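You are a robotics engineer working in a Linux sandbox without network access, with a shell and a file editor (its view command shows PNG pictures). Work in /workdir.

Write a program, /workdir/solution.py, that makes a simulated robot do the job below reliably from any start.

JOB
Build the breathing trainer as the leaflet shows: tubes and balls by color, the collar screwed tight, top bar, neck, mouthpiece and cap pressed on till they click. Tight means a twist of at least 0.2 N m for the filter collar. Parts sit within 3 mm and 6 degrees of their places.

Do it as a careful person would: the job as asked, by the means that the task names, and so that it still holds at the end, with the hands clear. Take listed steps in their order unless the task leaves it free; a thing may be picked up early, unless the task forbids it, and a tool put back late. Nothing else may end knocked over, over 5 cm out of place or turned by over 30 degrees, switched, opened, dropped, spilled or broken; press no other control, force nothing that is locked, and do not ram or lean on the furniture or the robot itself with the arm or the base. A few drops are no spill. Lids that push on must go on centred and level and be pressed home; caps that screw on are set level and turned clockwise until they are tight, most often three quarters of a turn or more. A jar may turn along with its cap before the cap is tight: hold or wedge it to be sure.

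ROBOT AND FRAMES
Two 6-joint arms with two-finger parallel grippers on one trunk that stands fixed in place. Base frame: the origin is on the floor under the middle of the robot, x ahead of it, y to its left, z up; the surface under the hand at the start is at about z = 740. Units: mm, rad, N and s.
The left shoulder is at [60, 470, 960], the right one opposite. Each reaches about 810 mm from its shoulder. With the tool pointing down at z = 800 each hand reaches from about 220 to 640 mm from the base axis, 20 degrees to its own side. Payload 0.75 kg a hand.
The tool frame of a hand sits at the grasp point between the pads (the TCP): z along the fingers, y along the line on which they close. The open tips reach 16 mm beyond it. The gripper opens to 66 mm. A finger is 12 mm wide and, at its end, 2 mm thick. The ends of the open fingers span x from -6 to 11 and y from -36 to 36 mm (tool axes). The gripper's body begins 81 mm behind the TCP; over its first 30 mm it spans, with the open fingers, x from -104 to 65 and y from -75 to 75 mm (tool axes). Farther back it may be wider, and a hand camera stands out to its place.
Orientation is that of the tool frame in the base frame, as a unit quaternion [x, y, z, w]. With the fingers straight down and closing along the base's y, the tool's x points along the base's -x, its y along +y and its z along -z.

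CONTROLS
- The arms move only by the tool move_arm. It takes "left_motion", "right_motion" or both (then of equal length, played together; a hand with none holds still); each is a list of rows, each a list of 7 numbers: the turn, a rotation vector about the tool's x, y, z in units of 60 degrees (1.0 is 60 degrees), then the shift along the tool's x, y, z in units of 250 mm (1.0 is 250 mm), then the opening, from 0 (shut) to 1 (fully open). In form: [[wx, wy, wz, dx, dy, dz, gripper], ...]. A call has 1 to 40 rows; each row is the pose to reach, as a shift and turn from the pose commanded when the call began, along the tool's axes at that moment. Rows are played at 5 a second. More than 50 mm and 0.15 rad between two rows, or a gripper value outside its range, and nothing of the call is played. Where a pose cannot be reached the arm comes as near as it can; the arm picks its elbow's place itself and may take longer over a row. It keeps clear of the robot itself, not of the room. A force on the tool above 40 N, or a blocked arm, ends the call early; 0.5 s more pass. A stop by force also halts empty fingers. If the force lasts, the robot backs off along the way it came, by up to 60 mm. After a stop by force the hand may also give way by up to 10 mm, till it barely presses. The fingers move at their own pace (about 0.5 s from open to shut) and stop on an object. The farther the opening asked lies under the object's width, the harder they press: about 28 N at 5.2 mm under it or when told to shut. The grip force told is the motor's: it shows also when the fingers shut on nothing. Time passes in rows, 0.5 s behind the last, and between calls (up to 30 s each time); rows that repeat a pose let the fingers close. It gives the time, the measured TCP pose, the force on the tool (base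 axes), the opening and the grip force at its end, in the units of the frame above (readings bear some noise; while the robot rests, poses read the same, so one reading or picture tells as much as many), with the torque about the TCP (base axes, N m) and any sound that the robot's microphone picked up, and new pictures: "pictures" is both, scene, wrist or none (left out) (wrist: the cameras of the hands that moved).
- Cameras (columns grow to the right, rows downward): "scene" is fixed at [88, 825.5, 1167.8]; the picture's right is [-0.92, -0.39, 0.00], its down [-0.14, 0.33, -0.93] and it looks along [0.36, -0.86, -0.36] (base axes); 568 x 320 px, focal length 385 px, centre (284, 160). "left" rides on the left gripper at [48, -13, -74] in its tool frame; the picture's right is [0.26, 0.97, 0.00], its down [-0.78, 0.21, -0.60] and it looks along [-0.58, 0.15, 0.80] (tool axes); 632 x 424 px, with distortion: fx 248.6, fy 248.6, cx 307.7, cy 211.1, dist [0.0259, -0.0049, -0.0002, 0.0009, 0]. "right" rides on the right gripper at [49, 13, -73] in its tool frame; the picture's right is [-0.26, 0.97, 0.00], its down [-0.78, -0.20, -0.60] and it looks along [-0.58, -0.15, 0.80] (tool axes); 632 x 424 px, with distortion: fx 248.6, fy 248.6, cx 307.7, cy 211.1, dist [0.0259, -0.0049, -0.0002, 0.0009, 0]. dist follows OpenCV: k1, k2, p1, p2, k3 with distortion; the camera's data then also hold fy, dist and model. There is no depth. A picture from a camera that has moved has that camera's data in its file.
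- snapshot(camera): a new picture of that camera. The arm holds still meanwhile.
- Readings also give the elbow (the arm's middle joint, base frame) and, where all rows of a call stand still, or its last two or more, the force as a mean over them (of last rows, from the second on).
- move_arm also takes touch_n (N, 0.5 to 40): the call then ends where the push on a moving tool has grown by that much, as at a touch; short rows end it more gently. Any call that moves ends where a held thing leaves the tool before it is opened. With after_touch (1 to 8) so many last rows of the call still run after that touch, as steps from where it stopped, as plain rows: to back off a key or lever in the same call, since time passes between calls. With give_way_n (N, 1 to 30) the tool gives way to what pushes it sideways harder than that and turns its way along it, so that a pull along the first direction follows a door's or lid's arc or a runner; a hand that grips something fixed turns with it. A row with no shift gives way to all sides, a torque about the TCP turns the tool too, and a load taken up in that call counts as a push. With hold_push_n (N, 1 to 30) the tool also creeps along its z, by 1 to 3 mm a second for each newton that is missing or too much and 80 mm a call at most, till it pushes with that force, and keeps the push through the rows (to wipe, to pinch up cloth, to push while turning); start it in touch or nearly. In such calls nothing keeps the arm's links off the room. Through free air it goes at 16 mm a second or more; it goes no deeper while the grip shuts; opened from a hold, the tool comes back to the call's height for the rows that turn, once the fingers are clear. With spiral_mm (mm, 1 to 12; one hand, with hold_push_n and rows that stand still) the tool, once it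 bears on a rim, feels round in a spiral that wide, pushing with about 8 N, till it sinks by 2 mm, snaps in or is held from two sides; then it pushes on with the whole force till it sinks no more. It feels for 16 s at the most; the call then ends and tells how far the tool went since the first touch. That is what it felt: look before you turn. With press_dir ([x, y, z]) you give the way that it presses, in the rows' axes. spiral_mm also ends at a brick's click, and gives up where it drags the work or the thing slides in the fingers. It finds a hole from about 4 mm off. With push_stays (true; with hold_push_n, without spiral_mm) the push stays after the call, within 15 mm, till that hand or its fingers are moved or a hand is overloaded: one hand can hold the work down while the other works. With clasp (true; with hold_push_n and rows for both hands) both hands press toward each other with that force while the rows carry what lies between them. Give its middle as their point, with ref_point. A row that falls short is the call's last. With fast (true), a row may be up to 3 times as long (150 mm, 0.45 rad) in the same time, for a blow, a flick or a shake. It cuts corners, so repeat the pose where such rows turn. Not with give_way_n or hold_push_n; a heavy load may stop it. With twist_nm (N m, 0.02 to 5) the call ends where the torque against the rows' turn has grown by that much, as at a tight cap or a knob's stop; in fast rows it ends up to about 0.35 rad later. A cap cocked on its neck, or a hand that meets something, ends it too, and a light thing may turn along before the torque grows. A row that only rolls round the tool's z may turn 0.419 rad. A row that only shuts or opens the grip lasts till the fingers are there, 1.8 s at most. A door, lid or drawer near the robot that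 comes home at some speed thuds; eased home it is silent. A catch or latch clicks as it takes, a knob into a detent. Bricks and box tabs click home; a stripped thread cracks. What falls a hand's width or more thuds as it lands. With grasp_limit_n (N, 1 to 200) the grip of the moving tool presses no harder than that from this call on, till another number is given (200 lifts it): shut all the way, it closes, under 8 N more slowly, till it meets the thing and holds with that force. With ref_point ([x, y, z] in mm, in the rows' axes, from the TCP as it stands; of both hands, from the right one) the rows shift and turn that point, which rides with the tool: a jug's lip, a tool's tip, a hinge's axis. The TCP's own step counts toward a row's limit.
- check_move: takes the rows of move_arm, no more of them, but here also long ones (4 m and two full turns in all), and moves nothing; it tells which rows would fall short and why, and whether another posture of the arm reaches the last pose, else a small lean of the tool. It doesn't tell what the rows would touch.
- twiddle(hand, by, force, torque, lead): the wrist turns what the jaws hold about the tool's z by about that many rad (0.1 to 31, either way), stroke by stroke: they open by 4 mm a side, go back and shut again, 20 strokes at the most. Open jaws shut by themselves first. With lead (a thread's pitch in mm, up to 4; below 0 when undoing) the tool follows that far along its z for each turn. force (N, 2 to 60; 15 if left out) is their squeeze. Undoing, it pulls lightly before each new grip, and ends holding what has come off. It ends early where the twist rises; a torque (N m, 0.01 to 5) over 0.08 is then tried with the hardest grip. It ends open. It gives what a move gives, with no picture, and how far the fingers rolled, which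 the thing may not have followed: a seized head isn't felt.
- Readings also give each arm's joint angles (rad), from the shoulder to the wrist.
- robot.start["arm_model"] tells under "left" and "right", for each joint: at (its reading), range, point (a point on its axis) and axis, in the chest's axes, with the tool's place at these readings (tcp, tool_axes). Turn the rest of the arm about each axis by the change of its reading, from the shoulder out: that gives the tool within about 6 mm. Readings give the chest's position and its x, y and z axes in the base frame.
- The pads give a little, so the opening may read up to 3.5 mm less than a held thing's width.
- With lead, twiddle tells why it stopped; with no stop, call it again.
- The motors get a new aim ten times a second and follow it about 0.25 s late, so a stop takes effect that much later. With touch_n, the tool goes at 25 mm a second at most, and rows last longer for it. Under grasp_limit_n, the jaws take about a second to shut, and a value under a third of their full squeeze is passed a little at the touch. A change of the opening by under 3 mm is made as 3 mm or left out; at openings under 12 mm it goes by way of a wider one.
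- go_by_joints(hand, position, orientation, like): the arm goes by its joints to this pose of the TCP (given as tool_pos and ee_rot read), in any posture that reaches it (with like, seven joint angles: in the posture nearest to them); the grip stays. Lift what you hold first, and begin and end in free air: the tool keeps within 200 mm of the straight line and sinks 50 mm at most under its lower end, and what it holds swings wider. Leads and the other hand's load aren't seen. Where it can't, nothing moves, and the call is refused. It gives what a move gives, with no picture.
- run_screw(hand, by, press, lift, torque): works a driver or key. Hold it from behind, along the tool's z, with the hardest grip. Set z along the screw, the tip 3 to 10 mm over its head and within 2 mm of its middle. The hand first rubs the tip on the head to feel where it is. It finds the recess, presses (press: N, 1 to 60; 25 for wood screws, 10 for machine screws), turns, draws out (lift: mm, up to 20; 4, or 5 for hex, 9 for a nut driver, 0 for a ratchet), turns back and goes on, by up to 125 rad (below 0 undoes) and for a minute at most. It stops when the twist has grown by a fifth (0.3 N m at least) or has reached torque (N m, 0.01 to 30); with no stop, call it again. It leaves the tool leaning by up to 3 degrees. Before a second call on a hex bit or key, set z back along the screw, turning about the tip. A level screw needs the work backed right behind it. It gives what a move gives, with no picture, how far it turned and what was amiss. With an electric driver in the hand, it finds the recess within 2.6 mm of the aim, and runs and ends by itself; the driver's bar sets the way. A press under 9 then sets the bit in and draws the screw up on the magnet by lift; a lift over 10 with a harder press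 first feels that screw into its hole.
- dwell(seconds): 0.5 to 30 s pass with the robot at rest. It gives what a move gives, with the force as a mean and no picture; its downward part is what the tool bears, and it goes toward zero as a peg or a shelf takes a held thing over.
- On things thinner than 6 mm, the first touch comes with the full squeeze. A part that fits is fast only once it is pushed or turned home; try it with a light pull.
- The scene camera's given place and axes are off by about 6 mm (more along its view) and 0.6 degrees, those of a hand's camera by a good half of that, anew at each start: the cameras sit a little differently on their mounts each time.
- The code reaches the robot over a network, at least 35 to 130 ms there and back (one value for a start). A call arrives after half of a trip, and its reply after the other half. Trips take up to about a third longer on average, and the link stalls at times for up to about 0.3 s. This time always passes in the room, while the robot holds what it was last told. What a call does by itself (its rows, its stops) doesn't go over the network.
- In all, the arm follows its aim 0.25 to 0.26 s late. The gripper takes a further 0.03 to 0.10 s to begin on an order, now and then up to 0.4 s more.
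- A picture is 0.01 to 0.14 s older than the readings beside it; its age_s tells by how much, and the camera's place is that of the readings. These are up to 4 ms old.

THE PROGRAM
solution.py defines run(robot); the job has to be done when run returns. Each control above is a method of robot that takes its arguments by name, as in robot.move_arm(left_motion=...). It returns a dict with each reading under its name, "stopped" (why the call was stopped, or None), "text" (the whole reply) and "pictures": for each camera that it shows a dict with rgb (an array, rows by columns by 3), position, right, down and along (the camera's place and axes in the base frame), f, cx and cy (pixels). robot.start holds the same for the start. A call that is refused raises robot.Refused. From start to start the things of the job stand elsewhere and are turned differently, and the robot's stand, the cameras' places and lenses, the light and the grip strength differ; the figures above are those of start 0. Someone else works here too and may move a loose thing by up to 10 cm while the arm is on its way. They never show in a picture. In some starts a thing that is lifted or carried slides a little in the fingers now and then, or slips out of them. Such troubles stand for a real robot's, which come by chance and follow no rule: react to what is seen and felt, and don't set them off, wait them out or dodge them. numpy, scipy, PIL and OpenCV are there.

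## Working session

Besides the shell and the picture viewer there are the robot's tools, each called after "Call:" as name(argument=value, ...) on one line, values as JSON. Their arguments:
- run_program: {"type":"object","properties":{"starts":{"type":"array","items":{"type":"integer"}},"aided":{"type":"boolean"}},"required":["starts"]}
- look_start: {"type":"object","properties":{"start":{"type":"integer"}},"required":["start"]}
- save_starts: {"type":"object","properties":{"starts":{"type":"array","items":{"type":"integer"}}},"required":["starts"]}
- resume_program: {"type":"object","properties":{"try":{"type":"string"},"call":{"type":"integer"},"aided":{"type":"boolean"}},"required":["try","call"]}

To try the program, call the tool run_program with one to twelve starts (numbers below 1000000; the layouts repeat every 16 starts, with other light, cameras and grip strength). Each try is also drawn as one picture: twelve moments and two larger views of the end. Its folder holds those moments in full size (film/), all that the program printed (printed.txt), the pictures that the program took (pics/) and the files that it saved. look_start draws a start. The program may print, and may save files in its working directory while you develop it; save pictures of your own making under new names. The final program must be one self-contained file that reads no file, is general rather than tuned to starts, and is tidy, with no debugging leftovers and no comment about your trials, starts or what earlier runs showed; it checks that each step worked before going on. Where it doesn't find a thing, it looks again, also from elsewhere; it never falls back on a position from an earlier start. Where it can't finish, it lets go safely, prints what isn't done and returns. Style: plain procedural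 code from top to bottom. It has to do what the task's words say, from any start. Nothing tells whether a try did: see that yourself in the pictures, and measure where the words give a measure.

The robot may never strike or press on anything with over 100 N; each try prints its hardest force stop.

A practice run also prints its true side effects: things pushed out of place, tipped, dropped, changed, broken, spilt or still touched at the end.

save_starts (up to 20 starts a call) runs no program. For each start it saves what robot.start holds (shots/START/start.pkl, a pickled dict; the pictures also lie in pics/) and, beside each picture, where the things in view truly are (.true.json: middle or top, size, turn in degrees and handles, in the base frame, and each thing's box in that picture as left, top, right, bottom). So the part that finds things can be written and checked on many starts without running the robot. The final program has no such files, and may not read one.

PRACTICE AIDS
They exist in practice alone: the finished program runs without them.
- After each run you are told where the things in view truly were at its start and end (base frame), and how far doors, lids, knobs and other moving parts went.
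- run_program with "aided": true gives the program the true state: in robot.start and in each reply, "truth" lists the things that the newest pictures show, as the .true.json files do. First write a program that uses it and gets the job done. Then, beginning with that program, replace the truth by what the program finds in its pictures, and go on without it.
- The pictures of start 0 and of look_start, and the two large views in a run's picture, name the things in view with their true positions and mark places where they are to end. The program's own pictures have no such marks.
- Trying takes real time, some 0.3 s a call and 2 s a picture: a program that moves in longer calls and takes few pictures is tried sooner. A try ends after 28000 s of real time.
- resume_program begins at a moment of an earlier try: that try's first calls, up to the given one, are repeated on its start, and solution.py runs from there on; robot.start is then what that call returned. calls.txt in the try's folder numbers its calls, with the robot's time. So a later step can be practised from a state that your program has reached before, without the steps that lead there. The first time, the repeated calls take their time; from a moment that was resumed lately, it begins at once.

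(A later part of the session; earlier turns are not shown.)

```bash
cd /workdir; head -c 4500 runs/006_start4/printed.txt
```

```text
jump 2.0s 1.4 lag [-0.19 -0.35 -0.03  0.07 -0.47 -0.63] err [-2.3 -0.6 -3.4] F [0.8, 0.8, 2.6] [-0.11, 0.15, 0.02]
.8, 0.8, 2.6]
right_ft_torque: [-0.11, 0.15, 0.02]
right_opening: 65.9
right_finger_force: 0.1
right_joint angles: [0.866, 0.393, 0.0, 1.487, -0.016, 1.103, 0.093]
right_elbow: [170.1, -341.0, 1214.0]
chest position: [-0.2, -0.0, 959.9]
chest axes: [[1.0, 0.0, 0.0], [0.0, 1.0, 0.0], [0.0, 0.0, 1.0]]
dwell 3.0 4.1 lag [-0.13 -0.4  -0.21 -0.01 -0.08 -0.29] err [-1.9 -0.4 -4.6] F [-0.1, -0.8, 1.7] [-0.07, 0.14, -0.04]
dwell 2.7 6.7 lag [-0.12 -0.43 -0.26 -0.02  0.   -0.27] err [-1.8 -0.5 -5.1] F [-0.5, -0.5, 2.1] [-0.06, 0.13, 0.0]
dwell 3.4 9.4 lag [-0.1  -0.5  -0.24 -0.08 -0.06 -0.27] err [-1.9 -0.6 -5.6] F [0.6, -1.5, 1.6] [-0.06, 0.1, -0.03]
dwell 3.0 12.2 lag [-0.1  -0.5  -0.33 -0.07  0.04 -0.28] err [-2.  -0.7 -6.1] F [-1.1, 0.4, 2.1] [-0.06, 0.08, -0.02]
dwell 3.3 14.8 lag [-0.11 -0.6  -0.23 -0.02 -0.12 -0.31] err [-2.  -0.8 -6.5] F [-0.3, -0.7, 0.9] [-0.04, 0.05, -0.02]
dwell 2.6 17.4 lag [-0.15 -0.5  -0.43  0.16  0.02 -0.42] err [-2.1 -1.3 -6.6] F [-0.7, -0.7, 0.9] [-0.02, 0.07, 0.02]
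jump 2.6s 18.9 lag [-0.29 -1.1   0.07  0.23  0.16 -0.11] err [ 0.9  1.5 -5.3] F [3.4, 3.9, 0.7] [0.06, -0.16, -0.01]
jump 2.2s 20.4 lag [ 0.05 -0.09 -1.17 -0.24  0.02  0.19] err [-4.1 -4.3 -7.3] F [-3.9, -5.0, -0.1] [-0.13, 0.12, 0.0]
dither 22.9 lag [ 0.06 -0.78 -0.52 -0.02 -0.05  0.22] err [-1.8 -2.8 -9.6] F [0.2, 0.0, 0.1] [-0.03, 0.03, 0.01]
jump 2.0s 24.0 lag [-0.24 -0.24 -1.08  0.41  0.38 -0.28] err [-3.6 -2.7 -8.1] F [-5.0, -5.4, 0.4] [0.06, -0.12, -0.02]
jump 1.5s 25.2 lag [ 0.22 -1.98  0.24 -0.26 -0.29  0.21] err [  0.1  -1.5 -15.7] F [5.9, 6.0, -1.4] [0.07, 0.01, -0.03]
dither 27.6 lag [ 0.02 -1.41 -0.59  0.06  0.23 -0.12] err [ -1.8  -2.6 -15.1] F [4.3, 4.4, -0.6] [-0.11, 0.1, -0.02]
jump 2.1s 29.1 lag [-0.04 -0.94 -0.15  0.02  0.52  0.41] err [ 1.3  1.1 -5.6] F [4.1, 3.0, 0.4] [0.08, -0.14, 0.01]
jump 2.7s 30.7 lag [-0.07 -0.18 -0.93 -0.09 -0.2  -0.24] err [-4.2 -3.6 -6.8] F [-3.4, -4.6, -0.7] [-0.07, 0.13, -0.04]
Traceback (most recent call last):
  File "solution.py", line 86, in run
    r=play([qa+a*s for s in(1.5,-1.3,1.1,-.9,.7,-.5,.3,-.1,0)]); rep('dither',r,qa)
  File "solution.py", line 77, in play
    r=b.keep(robot.move_arm(right_motion=rows)); b.cmd[h]=(p,R); return r
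             ~~~~~~~~~~~~~~^^^^^^^^^^^^^^^^^^^
Refused: row 2 steps farther than a row can; nothing moved
```

```bash
cd /workdir && ls -la && cat lib.py dev_head.py && cat vis.py
```

```text
total 88640
drwxr-xr-x  7 agent agent     4096 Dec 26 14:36 .
drwxr-xr-x 22 root  root      4096 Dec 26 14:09 ..
-rw-r--r--  1 agent agent     2517 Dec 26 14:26 ba0.py
-rw-r--r--  1 agent agent 45324845 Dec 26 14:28 basefits.pkl
-rw-r--r--  1 agent agent 45324879 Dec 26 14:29 basefits2.pkl
-rw-r--r--  1 agent agent     1675 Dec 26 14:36 body.py
-rw-r--r--  1 agent agent     1726 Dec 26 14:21 dev_head.py
-rw-r--r--  1 agent agent      476 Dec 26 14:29 err1.py
-rw-r--r--  1 agent agent     2141 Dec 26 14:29 err2.py
-rw-r--r--  1 agent agent      995 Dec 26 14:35 fing.py
-rw-r--r--  1 agent agent     2749 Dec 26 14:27 fitbase.py
-rw-r--r--  1 agent agent      474 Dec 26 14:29 g.pkl
-rw-r--r--  1 agent agent      424 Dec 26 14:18 kin.py
-rw-r--r--  1 agent agent     1617 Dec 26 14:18 lib.py
-rw-r--r--  1 agent agent      453 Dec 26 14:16 lib0.py
-rw-r--r--  1 agent agent      810 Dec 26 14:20 mont.py
drwxr-xr-x  2 agent agent     4096 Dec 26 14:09 pics
-rw-r--r--  1 agent agent     1928 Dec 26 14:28 refine.py
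drwxr-xr-x  9 agent agent     4096 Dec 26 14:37 runs
drwxr-xr-x 18 agent agent     4096 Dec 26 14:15 shots
-rw-r--r--  1 agent agent     5018 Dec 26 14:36 solution.py
drwxr-xr-x  3 agent agent     4096 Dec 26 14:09 start0
-rw-r--r--  1 agent agent      932 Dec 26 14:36 stiff.py
drwxr-xr-x  2 agent agent     4096 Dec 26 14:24 v
-rw-r--r--  1 agent agent     8723 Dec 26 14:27 vis.py
-rw-r--r--  1 agent agent      487 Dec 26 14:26 vis0.py
import numpy as np, cv2, pickle, time, json
from scipy.spatial.transform import Rotation as Rot
np.set_printoptions(precision=1,suppress=True,linewidth=160)
SIDE={'left':-1,'right':1}
LIM=np.array([[-3.054,3.054],[-1.815,1.221],[0.035,3.106],[-3.054,3.054],[-1.832,2.199],[-3.054,3.054]])
def rx(a): c,s=np.cos(a),np.sin(a); return np.array([[1,0,0],[0,c,-s],[0,s,c]])
def ry(a): c,s=np.cos(a),np.sin(a); return np.array([[c,0,s],[0,1,0],[-s,0,c]])
def rz(a): c,s=np.cos(a),np.sin(a); return np.array([[c,-s,0],[s,c,0],[0,0,1]])
D=np.pi/180
def shoulder(h): return np.array([60,-470*SIDE[h],960.])
def fk(h,q):
    s=SIDE[h]
    A=rz(s*q[0])@ry(q[1]); B=A@ry(q[2]); R=B@rz(s*q[3])@ry(q[4])@rz(s*q[5])
    return shoulder(h)+A@[59.55,0,300]+B@[0,0,300]+R[:,2]*199.75,R
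def ik(h,p,R):
    s=SIDE[h]; w=p-199.75*R[:,2]-shoulder(h); L=np.hypot(59.55,300); off=np.arctan2(59.55,300)
    r=np.hypot(w[0],w[1]); d=np.hypot(r,w[2]); c=(d*d-L*L-9e4)/(600*L)
    if abs(c)>1: return []
    e=np.arccos(c); q0=np.arctan2(w[1],w[0]); q1=np.arctan2(r,w[2])-np.arctan2(300*np.sin(e),L+300*c)-off; q2=e+off
    M=(rz(q0)@ry(q1+q2)).T@R
    out=[]
    for g in(1,-1):
        out.append(np.array([s*q0,q1,q2,s*np.arctan2(g*M[1,2],g*M[0,2]),g*np.arccos(np.clip(M[2,2],-1,1)),s*np.arctan2(g*M[2,1],-g*M[2,0])]))
    return [q for q in out if np.all(q>LIM[:,0]) and np.all(q<LIM[:,1])]
def down(yaw=0,pitch=0):
    return rz(yaw*D)@ry(-pitch*D)@np.diag([-1.,1,-1])
def pose(r,h): return np.array(r[h+'_tool_pos'],float),Rot.from_quat(r[h+'_ee_rot']).as_matrix()
def joints(r,h): return np.delete(np.array(r[h+'_joint angles'],float),2)
class Bot:
    def __init__(s,robot):
        s.robot=robot; s.r=robot.start; s.g={h:min(1,s.r[h+'_opening']/66.1) for h in SIDE}; s.log=[]
        s.cmd={h:pose(s.r,h) for h in SIDE}; s.truth={}
        s.keep(s.r,'start')
    def keep(s,r,tag=''):
        if 'left_tool_pos' in r: s.r=r
        for o in r.get('truth') or []: s.truth[o['name']]=o
        s.log.append(dict(tag=tag,cmd=dict(s.cmd),**{k:v for k,v in r.items()}))
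        return r
    def path_ok(s,h,p,R):
        p0,R0=s.cmd[h]; w=Rot.from_matrix(R0.T@R).as_rotvec(); q=joints(s.r,h)
        for t in np.linspace(0,1,25):
            Q=ik(h,p0+(p-p0)*t,R0@Rot.from_rotvec(w*t).as_matrix())
            if not Q: return False
            q2=min(Q,key=lambda a:np.abs(a-q).max())
            if np.abs(q2-q).max()>0.5 or q2[2]<0.35: return False
            q=q2
        return True
    def go(s,h,p,R,g=None,hold=2,step=35,show=False,check=True,**k):
        p0,R0=s.cmd[h]; p=np.array(p,float)
        if g is not None: s.g[h]=g
        if check and not s.path_ok(h,p,R): print('UNREACH',h,p); return None
        d=R0.T@(p-p0); w=Rot.from_matrix(R0.T@R).as_rotvec()
        n=int(max(np.linalg.norm(d)/step,np.linalg.norm(w)/0.12))+1
        rows=[list(w*(i+1)/n/(np.pi/3))+list(d*(i+1)/n/250)+[min(1,s.g[h])] for i in range(n)]
        rows+=[rows[-1]]*hold
        r=s.robot.move_arm(**{h+'_motion':rows},**k)
        s.cmd[h]=(p,R); s.keep(r,h)
        p1,R1=pose(r,h)
        print(r['time_s'],'go',h,np.array(p),'err',p1-p,Rot.from_matrix(R1@R.T).as_rotvec()/D,'F',r[h+'_force'],'open',r[h+'_opening'],r['stopped'])
        if show or 'reach' in r['text']: print(r['text'])
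        return r
    def save(s,n='log.pkl'): pickle.dump(s.log,open(n,'wb'))
from lib import *
def unit(v): return v/np.maximum(np.linalg.norm(v,axis=-1,keepdims=True),1e-9)
def frame(p=(0,0,0),R=None):
    T=np.eye(4); T[:3,3]=p
    if R is not None: T[:3,:3]=R
    return T
def inv(T): return frame(-T[:3,:3].T@T[:3,3],T[:3,:3].T)
def place(T,P): return np.asarray(P,float)@T[:3,:3].T+T[:3,3]
def turn(w): return Rot.from_rotvec(w).as_matrix()
def rotvec(R): return Rot.from_matrix(R).as_rotvec()
def nudge(T,d): return frame(T[:3,3]+d[:3],turn(d[3:])@T[:3,:3])
def gap(A,B): return np.r_[A[:3,3]-B[:3,3],rotvec(A[:3,:3]@B[:3,:3].T)]
def cam_frame(pic):
    return frame(pic['position'],Rot.from_matrix(np.array([pic['right'],pic['down'],pic['along']]).T).as_matrix())
def project(pic,P):
    z=np.maximum(P[...,2],1); x=np.clip(P[...,0]/z,-2.5,2.5); y=np.clip(P[...,1]/z,-2.5,2.5)
    k1,k2,p1,p2,_=pic.get('dist',np.zeros(5)); r=x*x+y*y; q=np.minimum(r,3); f=1+k1*q+k2*q*q
    x,y=x*f+2*p1*x*y+p2*(r+2*x*x),y*f+p1*(r+2*y*y)+2*p2*x*y
    return np.stack([x*pic['f']+pic['cx'],y*pic.get('fy',pic['f'])+pic['cy']],-1)
def rays(pic,uv):
    uv=np.asarray(uv,float); P=np.concatenate([(uv-[pic['cx'],pic['cy']])/pic['f'],np.ones(uv.shape[:-1]+(1,))],-1)
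    for _ in range(3): P[...,:2]-=(project(pic,P)-uv)/pic['f']
    return P
def ramp(x,a,b): return np.clip((x-a)/(b-a),0,1)
HUES=['none','blue','red','yellow','green','dark','white','purple','orange','pale']
def hue_maps(rgb):
    im=cv2.GaussianBlur(rgb.astype(np.float32),(0,0),0.6); r,g,b=im.transpose(2,0,1); s=(r+g+b)/3+10
    m={'none':r*0}
    m['blue']=ramp((b-(r+g)/2)/s,.25,.55)
    m['red']=ramp((r-1.4*g)/s,.1,.8)*ramp((r-b)/s,.2,.6)
    m['yellow']=ramp((np.minimum(r,1.2*g)-b)/s,.3,.8)*ramp(g/(r+5),.5,.65)
    m['green']=ramp((g-np.maximum(r,b))/s,.2,.5)
    m['dark']=ramp(-s,-90,-40)*(1-m['blue'])
    m['white']=ramp(s,60,230)
    m['pale']=m['white']
    m['purple']=ramp((np.minimum(r*1.2,b)-g)/s,.15,.4)
    m['orange']=ramp((r-b)/s,.4,.9)
    return im,np.stack([m[k] for k in HUES])
def box(hue,lo,hi,edge=2): return ('box',HUES.index(hue),np.array(lo,float),np.array(hi,float),edge)
def cyl(hue,z0,z1,r,bore=0,at=(0,0)): return ('cyl',HUES.index(hue),np.array([*at,z0],float),np.array([*at,z1],float),r,bore)
def ball(hue,r): return ('ball',HUES.index(hue),np.zeros(3),np.zeros(3),r)
def cast(model,o,d):
    """Depth and hue of the first solid that each ray meets."""
    d=np.where(np.abs(d)<1e-9,1e-9,d); depth=np.full(len(d),np.inf); hue=np.zeros(len(d),int)
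    for kind,h,lo,hi,*size in model:
        a,b=(lo-o)/d,(hi-o)/d; n,f=np.minimum(a,b),np.maximum(a,b)
        def through(r,k):
            e=(o-lo)[:k]; A=(d[:,:k]**2).sum(1); B=d[:,:k]@e/A; q=B*B-(e@e-r*r)/A; w=np.sqrt(np.maximum(q,0))
            return -B-w,np.where(q>0,-B+w,-np.inf)
        if kind=='box': t0,t1=n.max(1),f.min(1)
        elif kind=='ball': t0,t1=through(size[0],3)
        else:
            t0,t1=through(size[0],2); t0,t1=np.maximum(t0,n[:,2]),np.minimum(t1,f[:,2])
            if size[1]:
                b0,b1=through(size[1],2); t0=np.where((t0>b0)&(t0<b1),b1,t0)
        hit=(t0<t1)&(t0>0)&(t0<depth); depth[hit]=t0[hit]; hue[hit]=h
    return depth,hue
def outline(model,o,step):
    """Points on the edges and limbs of the solids as seen from o, with tangents and the shift for rounded edges."""
    P,W,S=[],[],[]
    def add(p,w,s=0): P.append(p); W.append(w+0*p); S.append(s+0*p)
    for kind,h,lo,hi,*size in model:
        if kind=='box':
            for k in range(3):
                e=np.eye(3); t=np.arange(lo[k]+2+step/2,hi[k]-2,step)[:,None]; i,j=(k+1)%3,(k+2)%3
                for a in(-1,1):
                    for b in(-1,1):
                        c=e[i]*(hi if a>0 else lo)[i]+e[j]*(hi if b>0 else lo)[j]; out=a*e[i]+b*e[j]
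                        n=unit(np.cross(e[k],c-o)); n=n*np.sign(n@out)
                        add(c+t*e[k],e[k],size[0]*(n-out))
        else:
            for r in size:
                if not r: continue
                a=np.linspace(0,2*np.pi,max(10,int(6.3*r/step)),endpoint=False)[:,None]; v=o-lo
                if kind=='ball':
                    k=r/np.linalg.norm(v); v=unit(v); x=unit(np.cross(v,[.3,.5,.8])); y=np.cross(v,x)
                    add(r*(k*v+np.sqrt(max(1-k*k,0))*(np.cos(a)*x+np.sin(a)*y)),np.cos(a)*y-np.sin(a)*x); continue
                u=np.c_[np.cos(a),np.sin(a),0*a]
                for c in((lo,hi) if hi[2]-lo[2]>.6 else(hi,)): add(c+r*u,np.cross([0,0,1],u))
                k=r/np.hypot(v[0],v[1]); t=np.arange(step/2,hi[2]-lo[2],step)[:,None]
                if k<1 and r==size[0]:
                    for a in np.arctan2(v[1],v[0])+np.array([-1,1])*np.arccos(k):
                        add(lo+r*np.array([np.cos(a),np.sin(a),0])+t*[0,0,1],np.array([0,0,1.]))
    return np.vstack(P),np.vstack(W),np.vstack(S)
def sample(im,uv):
    uv=uv.astype(np.float32); return cv2.remap(im,uv[...,0],uv[...,1],cv2.INTER_LINEAR,borderMode=cv2.BORDER_REPLICATE)
def prepare(pic,mask=None):
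    v=dict(pic); v['im'],v['maps']=hue_maps(pic['rgb']); v['T']=cam_frame(pic)
    v['free']=np.ones(pic['rgb'].shape[:2],np.float32) if mask is None else mask
    return v
def contour(v,model,T,others=(),px=3.5):
    """Visible boundaries between hues: points in the model's frame, picture normals, hues behind and ahead."""
    C=inv(v['T'])@T; o=inv(C)[:3,3]
    P,W,S=outline(model,o,max(1.2,px*np.linalg.norm(o)/v['f']))
    Q=place(C,P); uv=project(v,Q); H,Wd=v['free'].shape
    ok=(Q[:,2]>15)&(uv[:,0]>3)&(uv[:,0]<Wd-4)&(uv[:,1]>3)&(uv[:,1]<H-4)
    ok[ok]=v['free'][uv[ok,1].astype(int),uv[ok,0].astype(int)]>.5
    P,W,S,Q,uv=P[ok],W[ok],S[ok],Q[ok],uv[ok]
    n=unit(project(v,place(C,P+.1*W))-uv)[:,::-1]*[1,-1]
    d=rays(v,np.concatenate([uv-.4*n,uv+.4*n]))
    depth,hue=cast(model,o,d@C[:3,:3])
    for m,U in others:
        K=inv(v['T'])@U; dd,hh=cast(m,inv(K)[:3,3],d@K[:3,:3]); hue=np.where(dd<depth,hh,hue); depth=np.minimum(depth,dd)
    depth,hue=depth.reshape(2,-1),hue.reshape(2,-1)
    near=depth.min(0); ok=(hue[0]!=hue[1])&(near>Q[:,2]-3)&(near<Q[:,2]+8)
    return (P+S)[ok],n[ok],hue[:,ok]
def edges(v,uv,n,hue,reach):
    """Offset along each normal to the best matching edge, and how well it matches."""
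    t=np.arange(-reach-2,reach+2.1,.5); line=uv[:,None]+t[:,None]*n[:,None]
    c=sample(v['im'],line); grad=np.linalg.norm(c[:,5:-3]-c[:,3:-5],axis=2)/(c[:,4:-4].mean(2)*.5+60)
    side=np.zeros(line.shape[:2],np.float32)
    for k,sign in((0,1),(1,-1)):
        for h in np.unique(hue[k]):
            if h: side[hue[k]==h]+=sign*sample(v['maps'][h],line[hue[k]==h])
    fitness=np.maximum(side[:,1:-7]-side[:,7:-1],0)/(hue>0).sum(0)[:,None]**.5
    peak=np.zeros_like(grad,bool); peak[:,1:-1]=(grad[:,1:-1]>=grad[:,:-2])&(grad[:,1:-1]>grad[:,2:])
    t=t[4:-4]; good=peak*np.minimum(fitness*2,1)*np.minimum(grad*5,1)*(sample(v['free'],line[:,4:-4])>.5)
    k=np.clip((good*(1+fitness)*(1-.5*(t/reach)**2)).argmax(1),1,len(t)-2); i=np.arange(len(k))
    a,b,c=grad[i,k-1],grad[i,k],grad[i,k+1]
    return t[k]+.25*np.clip((c-a)/np.maximum(2*b-a-c,1e-6),-1,1),good[i,k]
def jac(v,T,P,n):
    X=place(T,P); Ci=inv(v['T']); Q=place(Ci,X)
    g=np.c_[n,-(n*Q[:,:2]).sum(1)/Q[:,2]]*(v['f']/Q[:,2:])@Ci[:3,:3]
    return project(v,Q),np.c_[g,np.cross(X-T[:3,3],g)]
def fit(views,model,T0,sigma,others=(),reaches=(10,6,4,2.5,2.5),start=None):
    """Pose of the model that best explains its edges in the views, given a guess and its spread."""
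    prior=np.diag(1/np.square(sigma)) if np.ndim(sigma)==1 else sigma; T=T0 if start is None else start; A=prior; score=0; count=0
    for reach in reaches:
        data=[]
        for v in views:
            P,n,hue=contour(v,model,T,others)
            if len(P)<6: continue
            uv=project(v,place(inv(v['T'])@T,P)); t,w=edges(v,uv,n,hue,reach)
            data.append((v,P,n,(uv*n).sum(1)+t,w))
        if not data: return T0,0,0,prior
        for it in range(4):
            A=prior.copy(); b=prior@gap(T0,T); hits=[]
            for v,P,n,goal,w in data:
                uv,J=jac(v,T,P,n); e=goal-(uv*n).sum(1); k=w/(1+(e/max(.6,reach/(2+it)))**2)**2*min(1,150/len(w))
                A+=J.T@(J*k[:,None]); b+=J.T@(e*k); hits.append(w*np.exp(-(e/1.2)**2))
            T=nudge(T,np.linalg.solve(A,b))
        hits=np.concatenate(hits); score,count=hits.mean(),len(hits)
    return T,score,count,A
def draw(v,items,sc=2,others=()):
    im=cv2.resize(v['rgb'][:,:,::-1],None,fx=sc,fy=sc,interpolation=cv2.INTER_CUBIC)
    im[cv2.resize(v['free'],None,fx=sc,fy=sc)<.5,2]=110
    for model,T in items:
        P,n,hue=contour(v,model,T,others)
        for p in project(v,place(inv(v['T'])@T,P)): cv2.circle(im,tuple(np.round((p+.5)*sc-.5).astype(int)),1,(255,0,255),-1)
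    return im
```

```bash
cd /workdir && cat fitbase.py && cat refine.py && cat err2.py && cat body.py && cat mont.py && ls runs runs/* | head -80
```

```text
from vis import *
G=dict(pitch=45,zb=17,zr=25,ro=19,ri=16,rd=4,w=23,L=95,ax0=44.4,ax1=90.6,ay=93,za=17,px0=76.3,px1=92.7,pw=12.5,ph=125)
def base_model(g=G):
    m=[box('blue',(-g['L'],-g['w'],0),(g['L'],g['w'],g['zb'])),box('blue',(g['ax0'],-g['ay'],0),(g['ax1'],-15,g['za']))]
    m+=[box('blue',(g['px0'],-g['pw'],10),(g['px1'],g['pw'],g['ph'])),box('blue',(-g['px1'],-g['pw'],10),(-g['px0'],g['pw'],g['ph']))]
    m+=[cyl('blue',10,31,15,12,(67.4,-70))]
    for i,c in enumerate(('red','yellow','green')):
        at=((i-1)*g['pitch'],0); m+=[cyl(c,g['zb'],g['zr'],g['ro'],g['ri'],at),cyl('dark',g['zb'],g['zb']+.2,g['rd'],0,at)]
    return m
def fmask(h):
    m=np.ones((424,632),np.float32)
    polys=[[(226,166),(240,185),(215,424),(0,424),(0,255)],[(384,130),(632,140),(632,424),(520,424),(380,160)]]
    for p in polys:
        p=np.array(p)
        if h=='left': p[:,0]=615-p[:,0]; p[p[:,0]>600,0]=632
        cv2.fillPoly(m,[p],0)
    return cv2.erode(m,np.ones((9,9)))
def shift_search(v,model,T,span=45):
    C=inv(v['T'])@T; best=(-1,T)
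    s=3; uv=np.stack(np.meshgrid(np.arange(-span,632+span,s),np.arange(-span,424+span,s)),-1)
    d=rays(v,uv.reshape(-1,2))
    for a in(-6,-3,0,3,6):
        Ca=frame(R=rz(a*D))@C
        _,hue=cast(model,inv(Ca)[:3,3],d@Ca[:3,:3]); hue=hue.reshape(uv.shape[:2]); tot=0
        for h in(1,2,3,4):
            tot=tot+cv2.matchTemplate((hue==h).astype(np.float32),((v['maps'][h]-(.5 if h==1 else .2))*v['free'])[::s,::s],cv2.TM_CCORR)*(1 if h==1 else 4)
        _,sc,_,loc=cv2.minMaxLoc(tot)
        if sc>best[0]:
            sh=span-np.array(loc)*s; c=project(v,Ca[:3,3]); r0,r1=unit(rays(v,c)),unit(rays(v,c+sh))
            best=(sc,v['T']@frame(R=turn(np.cross(r0,r1)))@Ca)
    return best[1]
def true_base(o):
    R=rz(o['yaw']*D); return frame(np.array(o['centre'])-R@[0,-35,62.5],R)
if __name__=='__main__':
    out=[];ims=[]
    for s in(2,4,11):
        L=pickle.load(open(f'runs/004_start{s}/log.pkl','rb')); Tb=true_base(L[0]['truth'][0])
        for i,e in enumerate(L):
            for h,pic in (e.get('pictures') or {}).items():
                if h=='scene': continue
                v=prepare(pic,fmask(h)); m=base_model()
                if len(contour(v,m,Tb)[0])<100: continue
                t=time.time(); T=shift_search(v,m,Tb); T,sc,n,A=fit([v],m,T,[20,20,20,.1,.1,.1]); 
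                Ct=Tb@inv(T)@v['T']; g=gap(Ct,v['T'])
                print(s,i,h,round(sc,2),n,g[:3],g[3:]/D,round(time.time()-t,2))
                if sc>.5: out.append((s,i,h,pic,T,Tb,e))
                if s==4: ims.append(draw(v,[(m,T)],1)[:280])
    pickle.dump(out,open('basefits.pkl','wb'))
    ims=ims[:12]
    cv2.imwrite('v/a.png',np.vstack([np.hstack(ims[i:i+3]) for i in range(0,12,3)]))
from vis import *
from scipy.spatial import cKDTree
def refine(make,g,keys,items,sig=[20,20,20,.1,.1,.1],rounds=(8,6,4,3,2.5,2.5,2.5),verbose=True):
    # items: list of [views,T]
    g=dict(g)
    for reach in rounds:
        H=np.eye(len(keys))*.05; B=np.zeros(len(keys)); sc=[]
        for it in items:
            views,T=it; m=make(g)
            T,s,n,A=fit(views,m,T,sig,reaches=(reach,min(reach,3))); it[1]=T; sc.append(s)
            Js=[];es=[];ks=[]
            for v in views:
                P,n,hue=contour(v,m,T); o=(inv(T)@v['T'])[:3,3]; step=max(1.2,3.5*np.linalg.norm(o)/v['f'])
                P0,_,S0=outline(m,o,step); idx=cKDTree(P0+S0).query(P)[1]
                uv,J=jac(v,T,P,n); t,w=edges(v,uv,n,hue,reach); cols=[]
                for k in keys:
                    g2=dict(g); g2[k]+=1e-5; P1,_,S1=outline(make(g2),o,step)
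                    dP=((P1+S1)-(P0+S0))[idx]/1e-5 if len(P1)==len(P0) else 0*P
                    cols.append((J[:,:3]*(dP@T[:3,:3].T)).sum(1))
                Js.append(np.c_[J,np.array(cols).T]); es.append(t); ks.append(w/(1+(t/(reach/2.5))**2)**2)
            J=np.vstack(Js);e=np.concatenate(es);k=np.concatenate(ks)
            N=J.T@(J*k[:,None]); b=J.T@(e*k); N[:6,:6]+=np.diag(1/np.square(sig)); W=N[6:,:6]@np.linalg.inv(N[:6,:6])
            H+=N[6:,6:]-W@N[:6,6:]; B+=b[6:]-W@b[:6]
        d=np.linalg.solve(H,B)
        for k,x in zip(keys,d): g[k]+=x
        if verbose: print(round(np.mean(sc),3),{k:round(float(g[k]),2) for k in keys})
    return g
if __name__=='__main__':
    from fitbase import *
    F=pickle.load(open('basefits.pkl','rb'))
    items=[[[prepare(pic,fmask(h))],T] for s,i,h,pic,T,Tb,e in F]
    G['ph']=125; G['px1']=91; G['px0']=75
    g=refine(base_model,G,[k for k in G if k!='L'],items)
    pickle.dump(g,open('g.pkl','wb'))
    pickle.dump([(s,i,h,pic,it[1],Tb,e) for (s,i,h,pic,T,Tb,e),it in zip(F,items)],open('basefits2.pkl','wb'))
from vis import *
from scipy.optimize import least_squares
F=pickle.load(open('basefits2.pkl','rb'))
np.set_printoptions(precision=2)
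def jointframes(h,q):
    s=SIDE[h]; S=shoulder(h)
    A0=rz(s*q[0]); A=A0@ry(q[1]); B=A@ry(q[2]); C=B@rz(s*q[3]); R=C@ry(q[4])@rz(s*q[5])
    E=S+A@[59.55,0,300]; W=E+B@[0,0,300]
    return np.array([S,S,E,W,W,W]),np.array([s*A0[:,2],A[:,1],B[:,1],s*B[:,2],C[:,1],s*R[:,2]]),R
def grav(h,q):
    P,A,R=jointframes(h,q); t=np.zeros(6)
    for j0,m,c in((1,.8,(P[1]*.3+P[2]*.7)),(2,.75,(P[2]*.4+P[3]*.6)),(5,.9,P[3]+R@[0,0,90])):
        for j in range(j0+1): t[j]+=np.cross((c-P[j])/1000,[0,0,-9.81*m])@A[j]
    return t
if __name__=='__main__':
  D_=[]
  for s,i,h,pic,T,Tb,e in F:
    v=prepare(pic); 
    from fitbase import base_model,fmask
    v['free']=fmask(h); T,sc,n,A=fit([v],base_model(pickle.load(open('g.pkl','rb'))),T,[20,20,20,.1,.1,.1],reaches=(2.5,))
    q=min(ik(h,*pose(e,h)),key=lambda a:np.abs(a-joints(e,h)).max())
    qc=min(ik(h,*e['cmd'][h]) or [q],key=lambda a:np.abs(a-q).max())
    if n>200: D_.append((s,h,q,inv(frame(*pose(e,h)))@v['T'],inv(v['T'])@T,Tb@frame((0,-1,0)),grav(h,q),np.sign(qc-q),i))
  keys=sorted({(d[0],d[1]) for d in D_}); S=sorted({d[0] for d in D_})
  for mode in(0,1,2):
    def res(x,full=False):
        r=[];k=x[:6]*D*(mode>0);bl=x[6:12]*D*(mode>1); xb=x[12:12+6*len(S)].reshape(-1,6); xa=x[12+6*len(S):].reshape(-1,12); raw=[]
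        for s,h,q,M,CB,Tb,g,sg,i in D_:
            a=xa[keys.index((s,h))]; b=xb[S.index(s)]
            Tt=frame(*fk(h,q+a[:6]*D+k*g+bl*sg)); Tw=Tt@nudge(M,a[6:]*[1,1,1,D,D,D])@CB
            e=gap(Tw,nudge(Tb,b*[1,1,1,D,D,D]))/[1,1,1,D,D,D]; raw.append(e); r.append(e/[.7,.7,1,.3,.3,.3])
        if full: return raw,xa,xb
        return np.r_[np.concatenate(r),(xb/[.5,.5,1,1.5,1.5,.4]).ravel(),(xa/[3,3,3,3,3,3,2,2,2,.3,.3,.3]).ravel(),x[:12]/3]
    sol=least_squares(res,np.zeros(12+6*len(S)+12*len(keys)),loss='soft_l1')
    raw,xa,xb=res(sol.x,True); print('mode',mode,'cost',sol.cost,'rms',np.std(raw,0),'sag',sol.x[:6],'play',sol.x[6:12])
    if mode==1:
        for k,a in zip(keys,xa): print(k,a)
        print(xb)
def run(robot):
    b=Bot(robot); h='right'
    np.set_printoptions(precision=2)
    def qm(r): return min(ik(h,*pose(r,h)),key=lambda a:np.abs(a-joints(r,h)).max())
    def rep(tag,r,q):
        print(tag,r['time_s'],'lag',(q-qm(r))/D,'err',pose(r,h)[0]-fk(h,q)[0],'F',r[h+'_force'],r[h+'_ft_torque'])
    def jump(q):
        p,R=fk(h,q); t=time.time()
        r=b.keep(robot.go_by_joints(hand=h,position=list(p),orientation=list(Rot.from_matrix(R).as_quat()),like=list(np.insert(q,2,0))))
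        b.cmd[h]=(p,R); rep('jump %.1fs'%(time.time()-t),r,q); return r
    def play(qs):
        p0,R0=b.cmd[h]; rows=[]
        for q in qs:
            p,R=fk(h,q); rows.append(list(Rot.from_matrix(R0.T@R).as_rotvec()/(np.pi/3))+list(R0.T@(p-p0)/250)+[1])
        r=b.keep(robot.move_arm(right_motion=rows)); b.cmd[h]=(p,R); return r
    qa=ik(h,np.array([380,-100,930.]),down(45,10))[0]; qb=ik(h,np.array([300,-300,1000.]),down(0,0))[0]
    r=jump(qa); print(r['text'][-300:])
    for i in range(6):
        t=time.time(); r=b.keep(robot.dwell(seconds=2)); rep('dwell %.1f'%(time.time()-t),r,qa)
    for amp in (1.,1.6):
      for sg in (1,-1):
        jump(qb if sg>0 else ik(h,np.array([400,-60,900.]),down(70,10))[0]); jump(qa)
        a=np.array([.2,.8,.6,.4,.4,.3])*D*amp
        r=play([qa+a*s for s in(1.5,-1.3,1.1,-.9,.7,-.5,.3,-.1,0)]); rep('dither',r,qa)
    for k in(1.,1.6):
      for sg in (1,-1):
        jump(qb if sg>0 else ik(h,np.array([400,-60,900.]),down(70,10))[0]); r=jump(qa)
        for i in range(3):
            e=qa-qm(r); r=play([qa+k*e]*3+[qa]); rep('pulse %.1f'%k,r,qa)
    jump(qb); jump(qb+[0,0,0,.3,-1.9,0]); jump(qb+[0,0,0,0,0,2.])
    b.save()
import sys,cv2,numpy as np
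# mont.py out cols scale rot files...
out,cols,sc,rot=sys.argv[1],int(sys.argv[2]),float(sys.argv[3]),int(sys.argv[4])
ims=[]
for f in sys.argv[5:]:
    crop=None
    if '@' in f: f,c=f.split('@'); crop=list(map(int,c.split(',')))
    im=cv2.imread(f)
    if crop: im=im[crop[1]:crop[3],crop[0]:crop[2]]
    if rot: im=im[::-1,::-1]
    im=cv2.resize(im,None,fx=sc,fy=sc,interpolation=cv2.INTER_CUBIC if sc>1 else cv2.INTER_AREA)
    cv2.putText(im,f.split('/')[-1][:-4],(3,12),0,0.45,(0,255,255),1)
    ims.append(im)
H=max(i.shape[0] for i in ims);W=max(i.shape[1] for i in ims)
ims=[cv2.copyMakeBorder(i,0,H-i.shape[0],0,W-i.shape[1],0) for i in ims]
while len(ims)%cols: ims.append(ims[0]*0)
cv2.imwrite(out,np.vstack([np.hstack(ims[i:i+cols]) for i in range(0,len(ims),cols)]))
runs:
002_start0
003_start0
004_start11
004_start2
004_start4
005_start4
006_start4

runs/002_start0:
calls.txt
film
film.png
pics
printed.txt
solution.py

runs/003_start0:
calls.txt
film
film.png
log.pkl
pics
printed.txt
solution.py

runs/004_start11:
calls.txt
film
film.png
log.pkl
pics
printed.txt
solution.py

runs/004_start2:
calls.txt
film
film.png
log.pkl
pics
printed.txt
solution.py

runs/004_start4:
calls.txt
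film
film.png
log.pkl
pics
printed.txt
solution.py

runs/005_start4:
calls.txt
film
film.png
log.pkl
pics
printed.txt
solution.py

runs/006_start4:
calls.txt
film
film.png
pics
printed.txt
solution.py
```

View /workdir/start0/pics/000_scene.png

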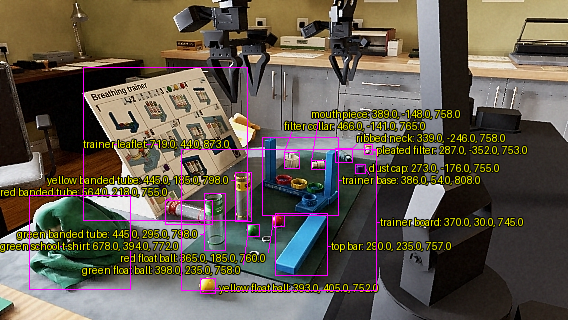

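```bash
cd /workdir && cat runs/006_start4/printed.txt | head -60; cat runs/006_start4/calls.txt | head -40; ls runs/004_start4/pics runs/003_start0/pics; cat shots/0/pics/000_scene.true.json | head -c 3000
```

```text
jump 2.0s 1.4 lag [-0.19 -0.35 -0.03  0.07 -0.47 -0.63] err [-2.3 -0.6 -3.4] F [0.8, 0.8, 2.6] [-0.11, 0.15, 0.02]
.8, 0.8, 2.6]
right_ft_torque: [-0.11, 0.15, 0.02]
right_opening: 65.9
right_finger_force: 0.1
right_joint angles: [0.866, 0.393, 0.0, 1.487, -0.016, 1.103, 0.093]
right_elbow: [170.1, -341.0, 1214.0]
chest position: [-0.2, -0.0, 959.9]
chest axes: [[1.0, 0.0, 0.0], [0.0, 1.0, 0.0], [0.0, 0.0, 1.0]]
dwell 3.0 4.1 lag [-0.13 -0.4  -0.21 -0.01 -0.08 -0.29] err [-1.9 -0.4 -4.6] F [-0.1, -0.8, 1.7] [-0.07, 0.14, -0.04]
dwell 2.7 6.7 lag [-0.12 -0.43 -0.26 -0.02  0.   -0.27] err [-1.8 -0.5 -5.1] F [-0.5, -0.5, 2.1] [-0.06, 0.13, 0.0]
dwell 3.4 9.4 lag [-0.1  -0.5  -0.24 -0.08 -0.06 -0.27] err [-1.9 -0.6 -5.6] F [0.6, -1.5, 1.6] [-0.06, 0.1, -0.03]
dwell 3.0 12.2 lag [-0.1  -0.5  -0.33 -0.07  0.04 -0.28] err [-2.  -0.7 -6.1] F [-1.1, 0.4, 2.1] [-0.06, 0.08, -0.02]
dwell 3.3 14.8 lag [-0.11 -0.6  -0.23 -0.02 -0.12 -0.31] err [-2.  -0.8 -6.5] F [-0.3, -0.7, 0.9] [-0.04, 0.05, -0.02]
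dwell 2.6 17.4 lag [-0.15 -0.5  -0.43  0.16  0.02 -0.42] err [-2.1 -1.3 -6.6] F [-0.7, -0.7, 0.9] [-0.02, 0.07, 0.02]
jump 2.6s 18.9 lag [-0.29 -1.1   0.07  0.23  0.16 -0.11] err [ 0.9  1.5 -5.3] F [3.4, 3.9, 0.7] [0.06, -0.16, -0.01]
jump 2.2s 20.4 lag [ 0.05 -0.09 -1.17 -0.24  0.02  0.19] err [-4.1 -4.3 -7.3] F [-3.9, -5.0, -0.1] [-0.13, 0.12, 0.0]
dither 22.9 lag [ 0.06 -0.78 -0.52 -0.02 -0.05  0.22] err [-1.8 -2.8 -9.6] F [0.2, 0.0, 0.1] [-0.03, 0.03, 0.01]
jump 2.0s 24.0 lag [-0.24 -0.24 -1.08  0.41  0.38 -0.28] err [-3.6 -2.7 -8.1] F [-5.0, -5.4, 0.4] [0.06, -0.12, -0.02]
jump 1.5s 25.2 lag [ 0.22 -1.98  0.24 -0.26 -0.29  0.21] err [  0.1  -1.5 -15.7] F [5.9, 6.0, -1.4] [0.07, 0.01, -0.03]
dither 27.6 lag [ 0.02 -1.41 -0.59  0.06  0.23 -0.12] err [ -1.8  -2.6 -15.1] F [4.3, 4.4, -0.6] [-0.11, 0.1, -0.02]
jump 2.1s 29.1 lag [-0.04 -0.94 -0.15  0.02  0.52  0.41] err [ 1.3  1.1 -5.6] F [4.1, 3.0, 0.4] [0.08, -0.14, 0.01]
jump 2.7s 30.7 lag [-0.07 -0.18 -0.93 -0.09 -0.2  -0.24] err [-4.2 -3.6 -6.8] F [-3.4, -4.6, -0.7] [-0.07, 0.13, -0.04]
Traceback (most recent call last):
  File "solution.py", line 86, in run
    r=play([qa+a*s for s in(1.5,-1.3,1.1,-.9,.7,-.5,.3,-.1,0)]); rep('dither',r,qa)
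  File "solution.py", line 77, in play
    r=b.keep(robot.move_arm(right_motion=rows)); b.cmd[h]=(p,R); return r
             ~~~~~~~~~~~~~~^^^^^^^^^^^^^^^^^^^
Refused: row 2 steps farther than a row can; nothing moved
1 1.4 s go_by_joints
2 4.1 s dwell
3 6.7 s dwell
4 9.4 s dwell
5 12.2 s dwell
6 14.8 s dwell
7 17.4 s dwell
8 18.9 s go_by_joints
9 20.4 s go_by_joints
10 22.9 s move_arm
11 24.0 s go_by_joints
12 25.2 s go_by_joints
13 27.6 s move_arm
14 29.1 s go_by_joints
15 30.7 s go_by_joints
runs/003_start0/pics:
000_left.json
000_left.png
000_right.json
000_right.png
000_scene.json
000_scene.png
002_left.json
002_left.png
003_left.json
003_left.png
005_left.json
005_left.png
006_left.json
006_left.png
007_left.json
007_left.png
010_right.json
010_right.png
012_right.json
012_right.png

runs/004_start4/pics:
000_left.json
000_left.png
000_right.json
000_right.png
000_scene.json
000_scene.png
003_right.json
003_right.png
005_right.json
005_right.png
006_right.json
006_right.png
007_right.json
007_right.png
009_right.json
009_right.png
010_right.json
010_right.png
012_right.json
012_right.png
013_right.json
013_right.png
015_right.json
015_right.png
016_right.json
016_right.png
018_right.json
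018_right.png
021_right.json
021_right.png
022_right.json
022_right.png
024_right.json
024_right.png
025_right.json
025_right.png
026_right.json
026_right.png
028_right.json
028_right.png
029_left.json
029_left.png
030_left.json
030_left.png
032_left.json
032_left.png
033_left.json
033_left.png
036_left.json
036_left.png
038_left.json
038_left.png
039_left.json
039_left.png
040_left.json
040_left.png
041_left.json
041_left.png
043_left.json
043_left.png
044_left.json
044_left.png
045_left.json
045_left.png
{"time_s": 0.0, "things": [{"name": "trainer base", "centre": [386.0, 54.0, 808.0], "size": [190.0, 116.0, 125.0], "yaw": 171.0, "tilt": 0, "foot_top_z": [746.0, 871.0], "box": [262, 137, 338, 215]}, {"name": "red banded tube", "centre": [564.0, 218.0, 755.0], "size": [31.0, 31.0, 104.0], "yaw": 87.0, "tilt": 90, "foot_top_z": [736.0, 774.0], "box": [165, 200, 212, 224]}, {"name": "red float ball", "centre": [365.0, 185.0, 760.0], "size": [24.0, 24.0, 24.0], "yaw": -90.0, "tilt": 0, "foot_top_z": [748.0, 772.0], "box": [272, 215, 284, 226]}, {"name": "yellow banded tube", "centre": [445.0, 185.0, 798.0], "size": [31.0, 31.0, 104.0], "yaw": -90.0, "tilt": 0, "foot_top_z": [746.0, 850.0], "box": [235, 172, 251, 221]}, {"name": "yellow float ball", "centre": [393.0, 405.0, 752.0], "size": [24.0, 24.0, 24.0], "yaw": -176.0, "tilt": 0, "foot_top_z": [740.0, 764.0], "box": [200, 278, 215, 293]}, {"name": "green banded tube", "centre": [445.0, 295.0, 798.0], "size": [31.0, 31.0, 104.0], "yaw": -90.0, "tilt": 0, "foot_top_z": [746.0, 850.0], "box": [204, 193, 225, 250]}, {"name": "green float ball", "centre": [398.0, 235.0, 758.0], "size": [24.0, 24.0, 24.0], "yaw": -90.0, "tilt": 0, "foot_top_z": [746.0, 770.0], "box": [247, 224, 259, 236]}, {"name": "pleated filter", "centre":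 [287.0, -352.0, 753.0], "size": [23.0, 23.0, 26.0], "yaw": -55.0, "tilt": 0, "foot_top_z": [740.0, 766.0], "box": [364, 144, 372, 154]}, {"name": "top bar", "centre": [290.0, 235.0, 757.0], "size": [186.0, 38.0, 23.0], "yaw": -90.0, "tilt": 0, "foot_top_z": [746.0, 769.0], "box": [275, 213, 327, 275]}, {"name": "filter collar", "centre": [466.0, -141.0, 765.0], "size": [43.0, 42.0, 38.0], "yaw": -19.0, "tilt": 0, "foot_top_z": [746.0, 784.0], "box": [284, 152, 299, 168]}, {"name": "ribbed neck", "centre": [339.0, -246.0, 758.0], "size": [25.0, 24.0, 72.0], "yaw": -135.0, "tilt": 90, "foot_top_z": [746.0, 770.0], "box": [335, 148, 352, 162]}, {"name": "mouthpiece", "centre": [389.0, -148.0, 758.0], "size": [24.0, 23.0, 35.0], "yaw": 130.0, "tilt": 90, "foot_top_z": [746.0, 769.0], "box": [311, 160, 325, 169]}, {"name": "dust cap", "centre": [273.0, -176.0, 755.0], "size": [24.0, 23.0, 19.0], "yaw": -147.0, "tilt": 0, "foot_top_z": [746.0, 765.0], "box": [355, 164, 365, 173]}, {"name": "trainer board", "centre": [370.0, 30.0, 745.0], "size": [620.0, 250.0, 10.0], "yaw": -90.0, "tilt": 0, "foot_top_z": [740.0, 750.0], "box": [181, 149, 376, 290]}, {"name": "green school t-shirt", "centre": [678.0, 394.0, 772.0], "corners": [[577.0, 445.0, 744.0], [725.0, 277.0, 748.0], [777.0, 350.0, 742.0], [607.0, 494.0, 743.0]], "top_z": 851.0, "own_corners": [[599.0, 390.0, 741.0], [671.0, 398.0, 741.0], [727.0, 296.0, 741.0], [623.0, 471.0, 741.0]], "lies_open": 0.2, "neck": [762.0, 371.0, 745.0], "box": [29, 195, 130, 289]}, {"name": "trainer leaflet", "centre": [719.0, 44.0, 873.0], "size": [420.0, 193.0, 265.0], "yaw": -90.0, "tilt": 0, "foot_top_z": [740.0, 1005.0], "box": [83, 67, 247, 220
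```

```bash
cd /workdir && python mont.py v/a.png 2 1.3 1 runs/003_start0/pics/00{2,3,5,6}_left.png && python mont.py v/b.png 3 0.9 1 runs/004_start4/pics/{003,009,013,018,021,022,024,025,026}_right.png && python mont.py v/c.png 3 0.9 1 runs/004_start4/pics/{030,033,038,039,040,041,043,044,045}_left.png; ls v
```

```text
a.png
b.png
c.png
left.png
right.png
scenes0.png
scenes1.png
```

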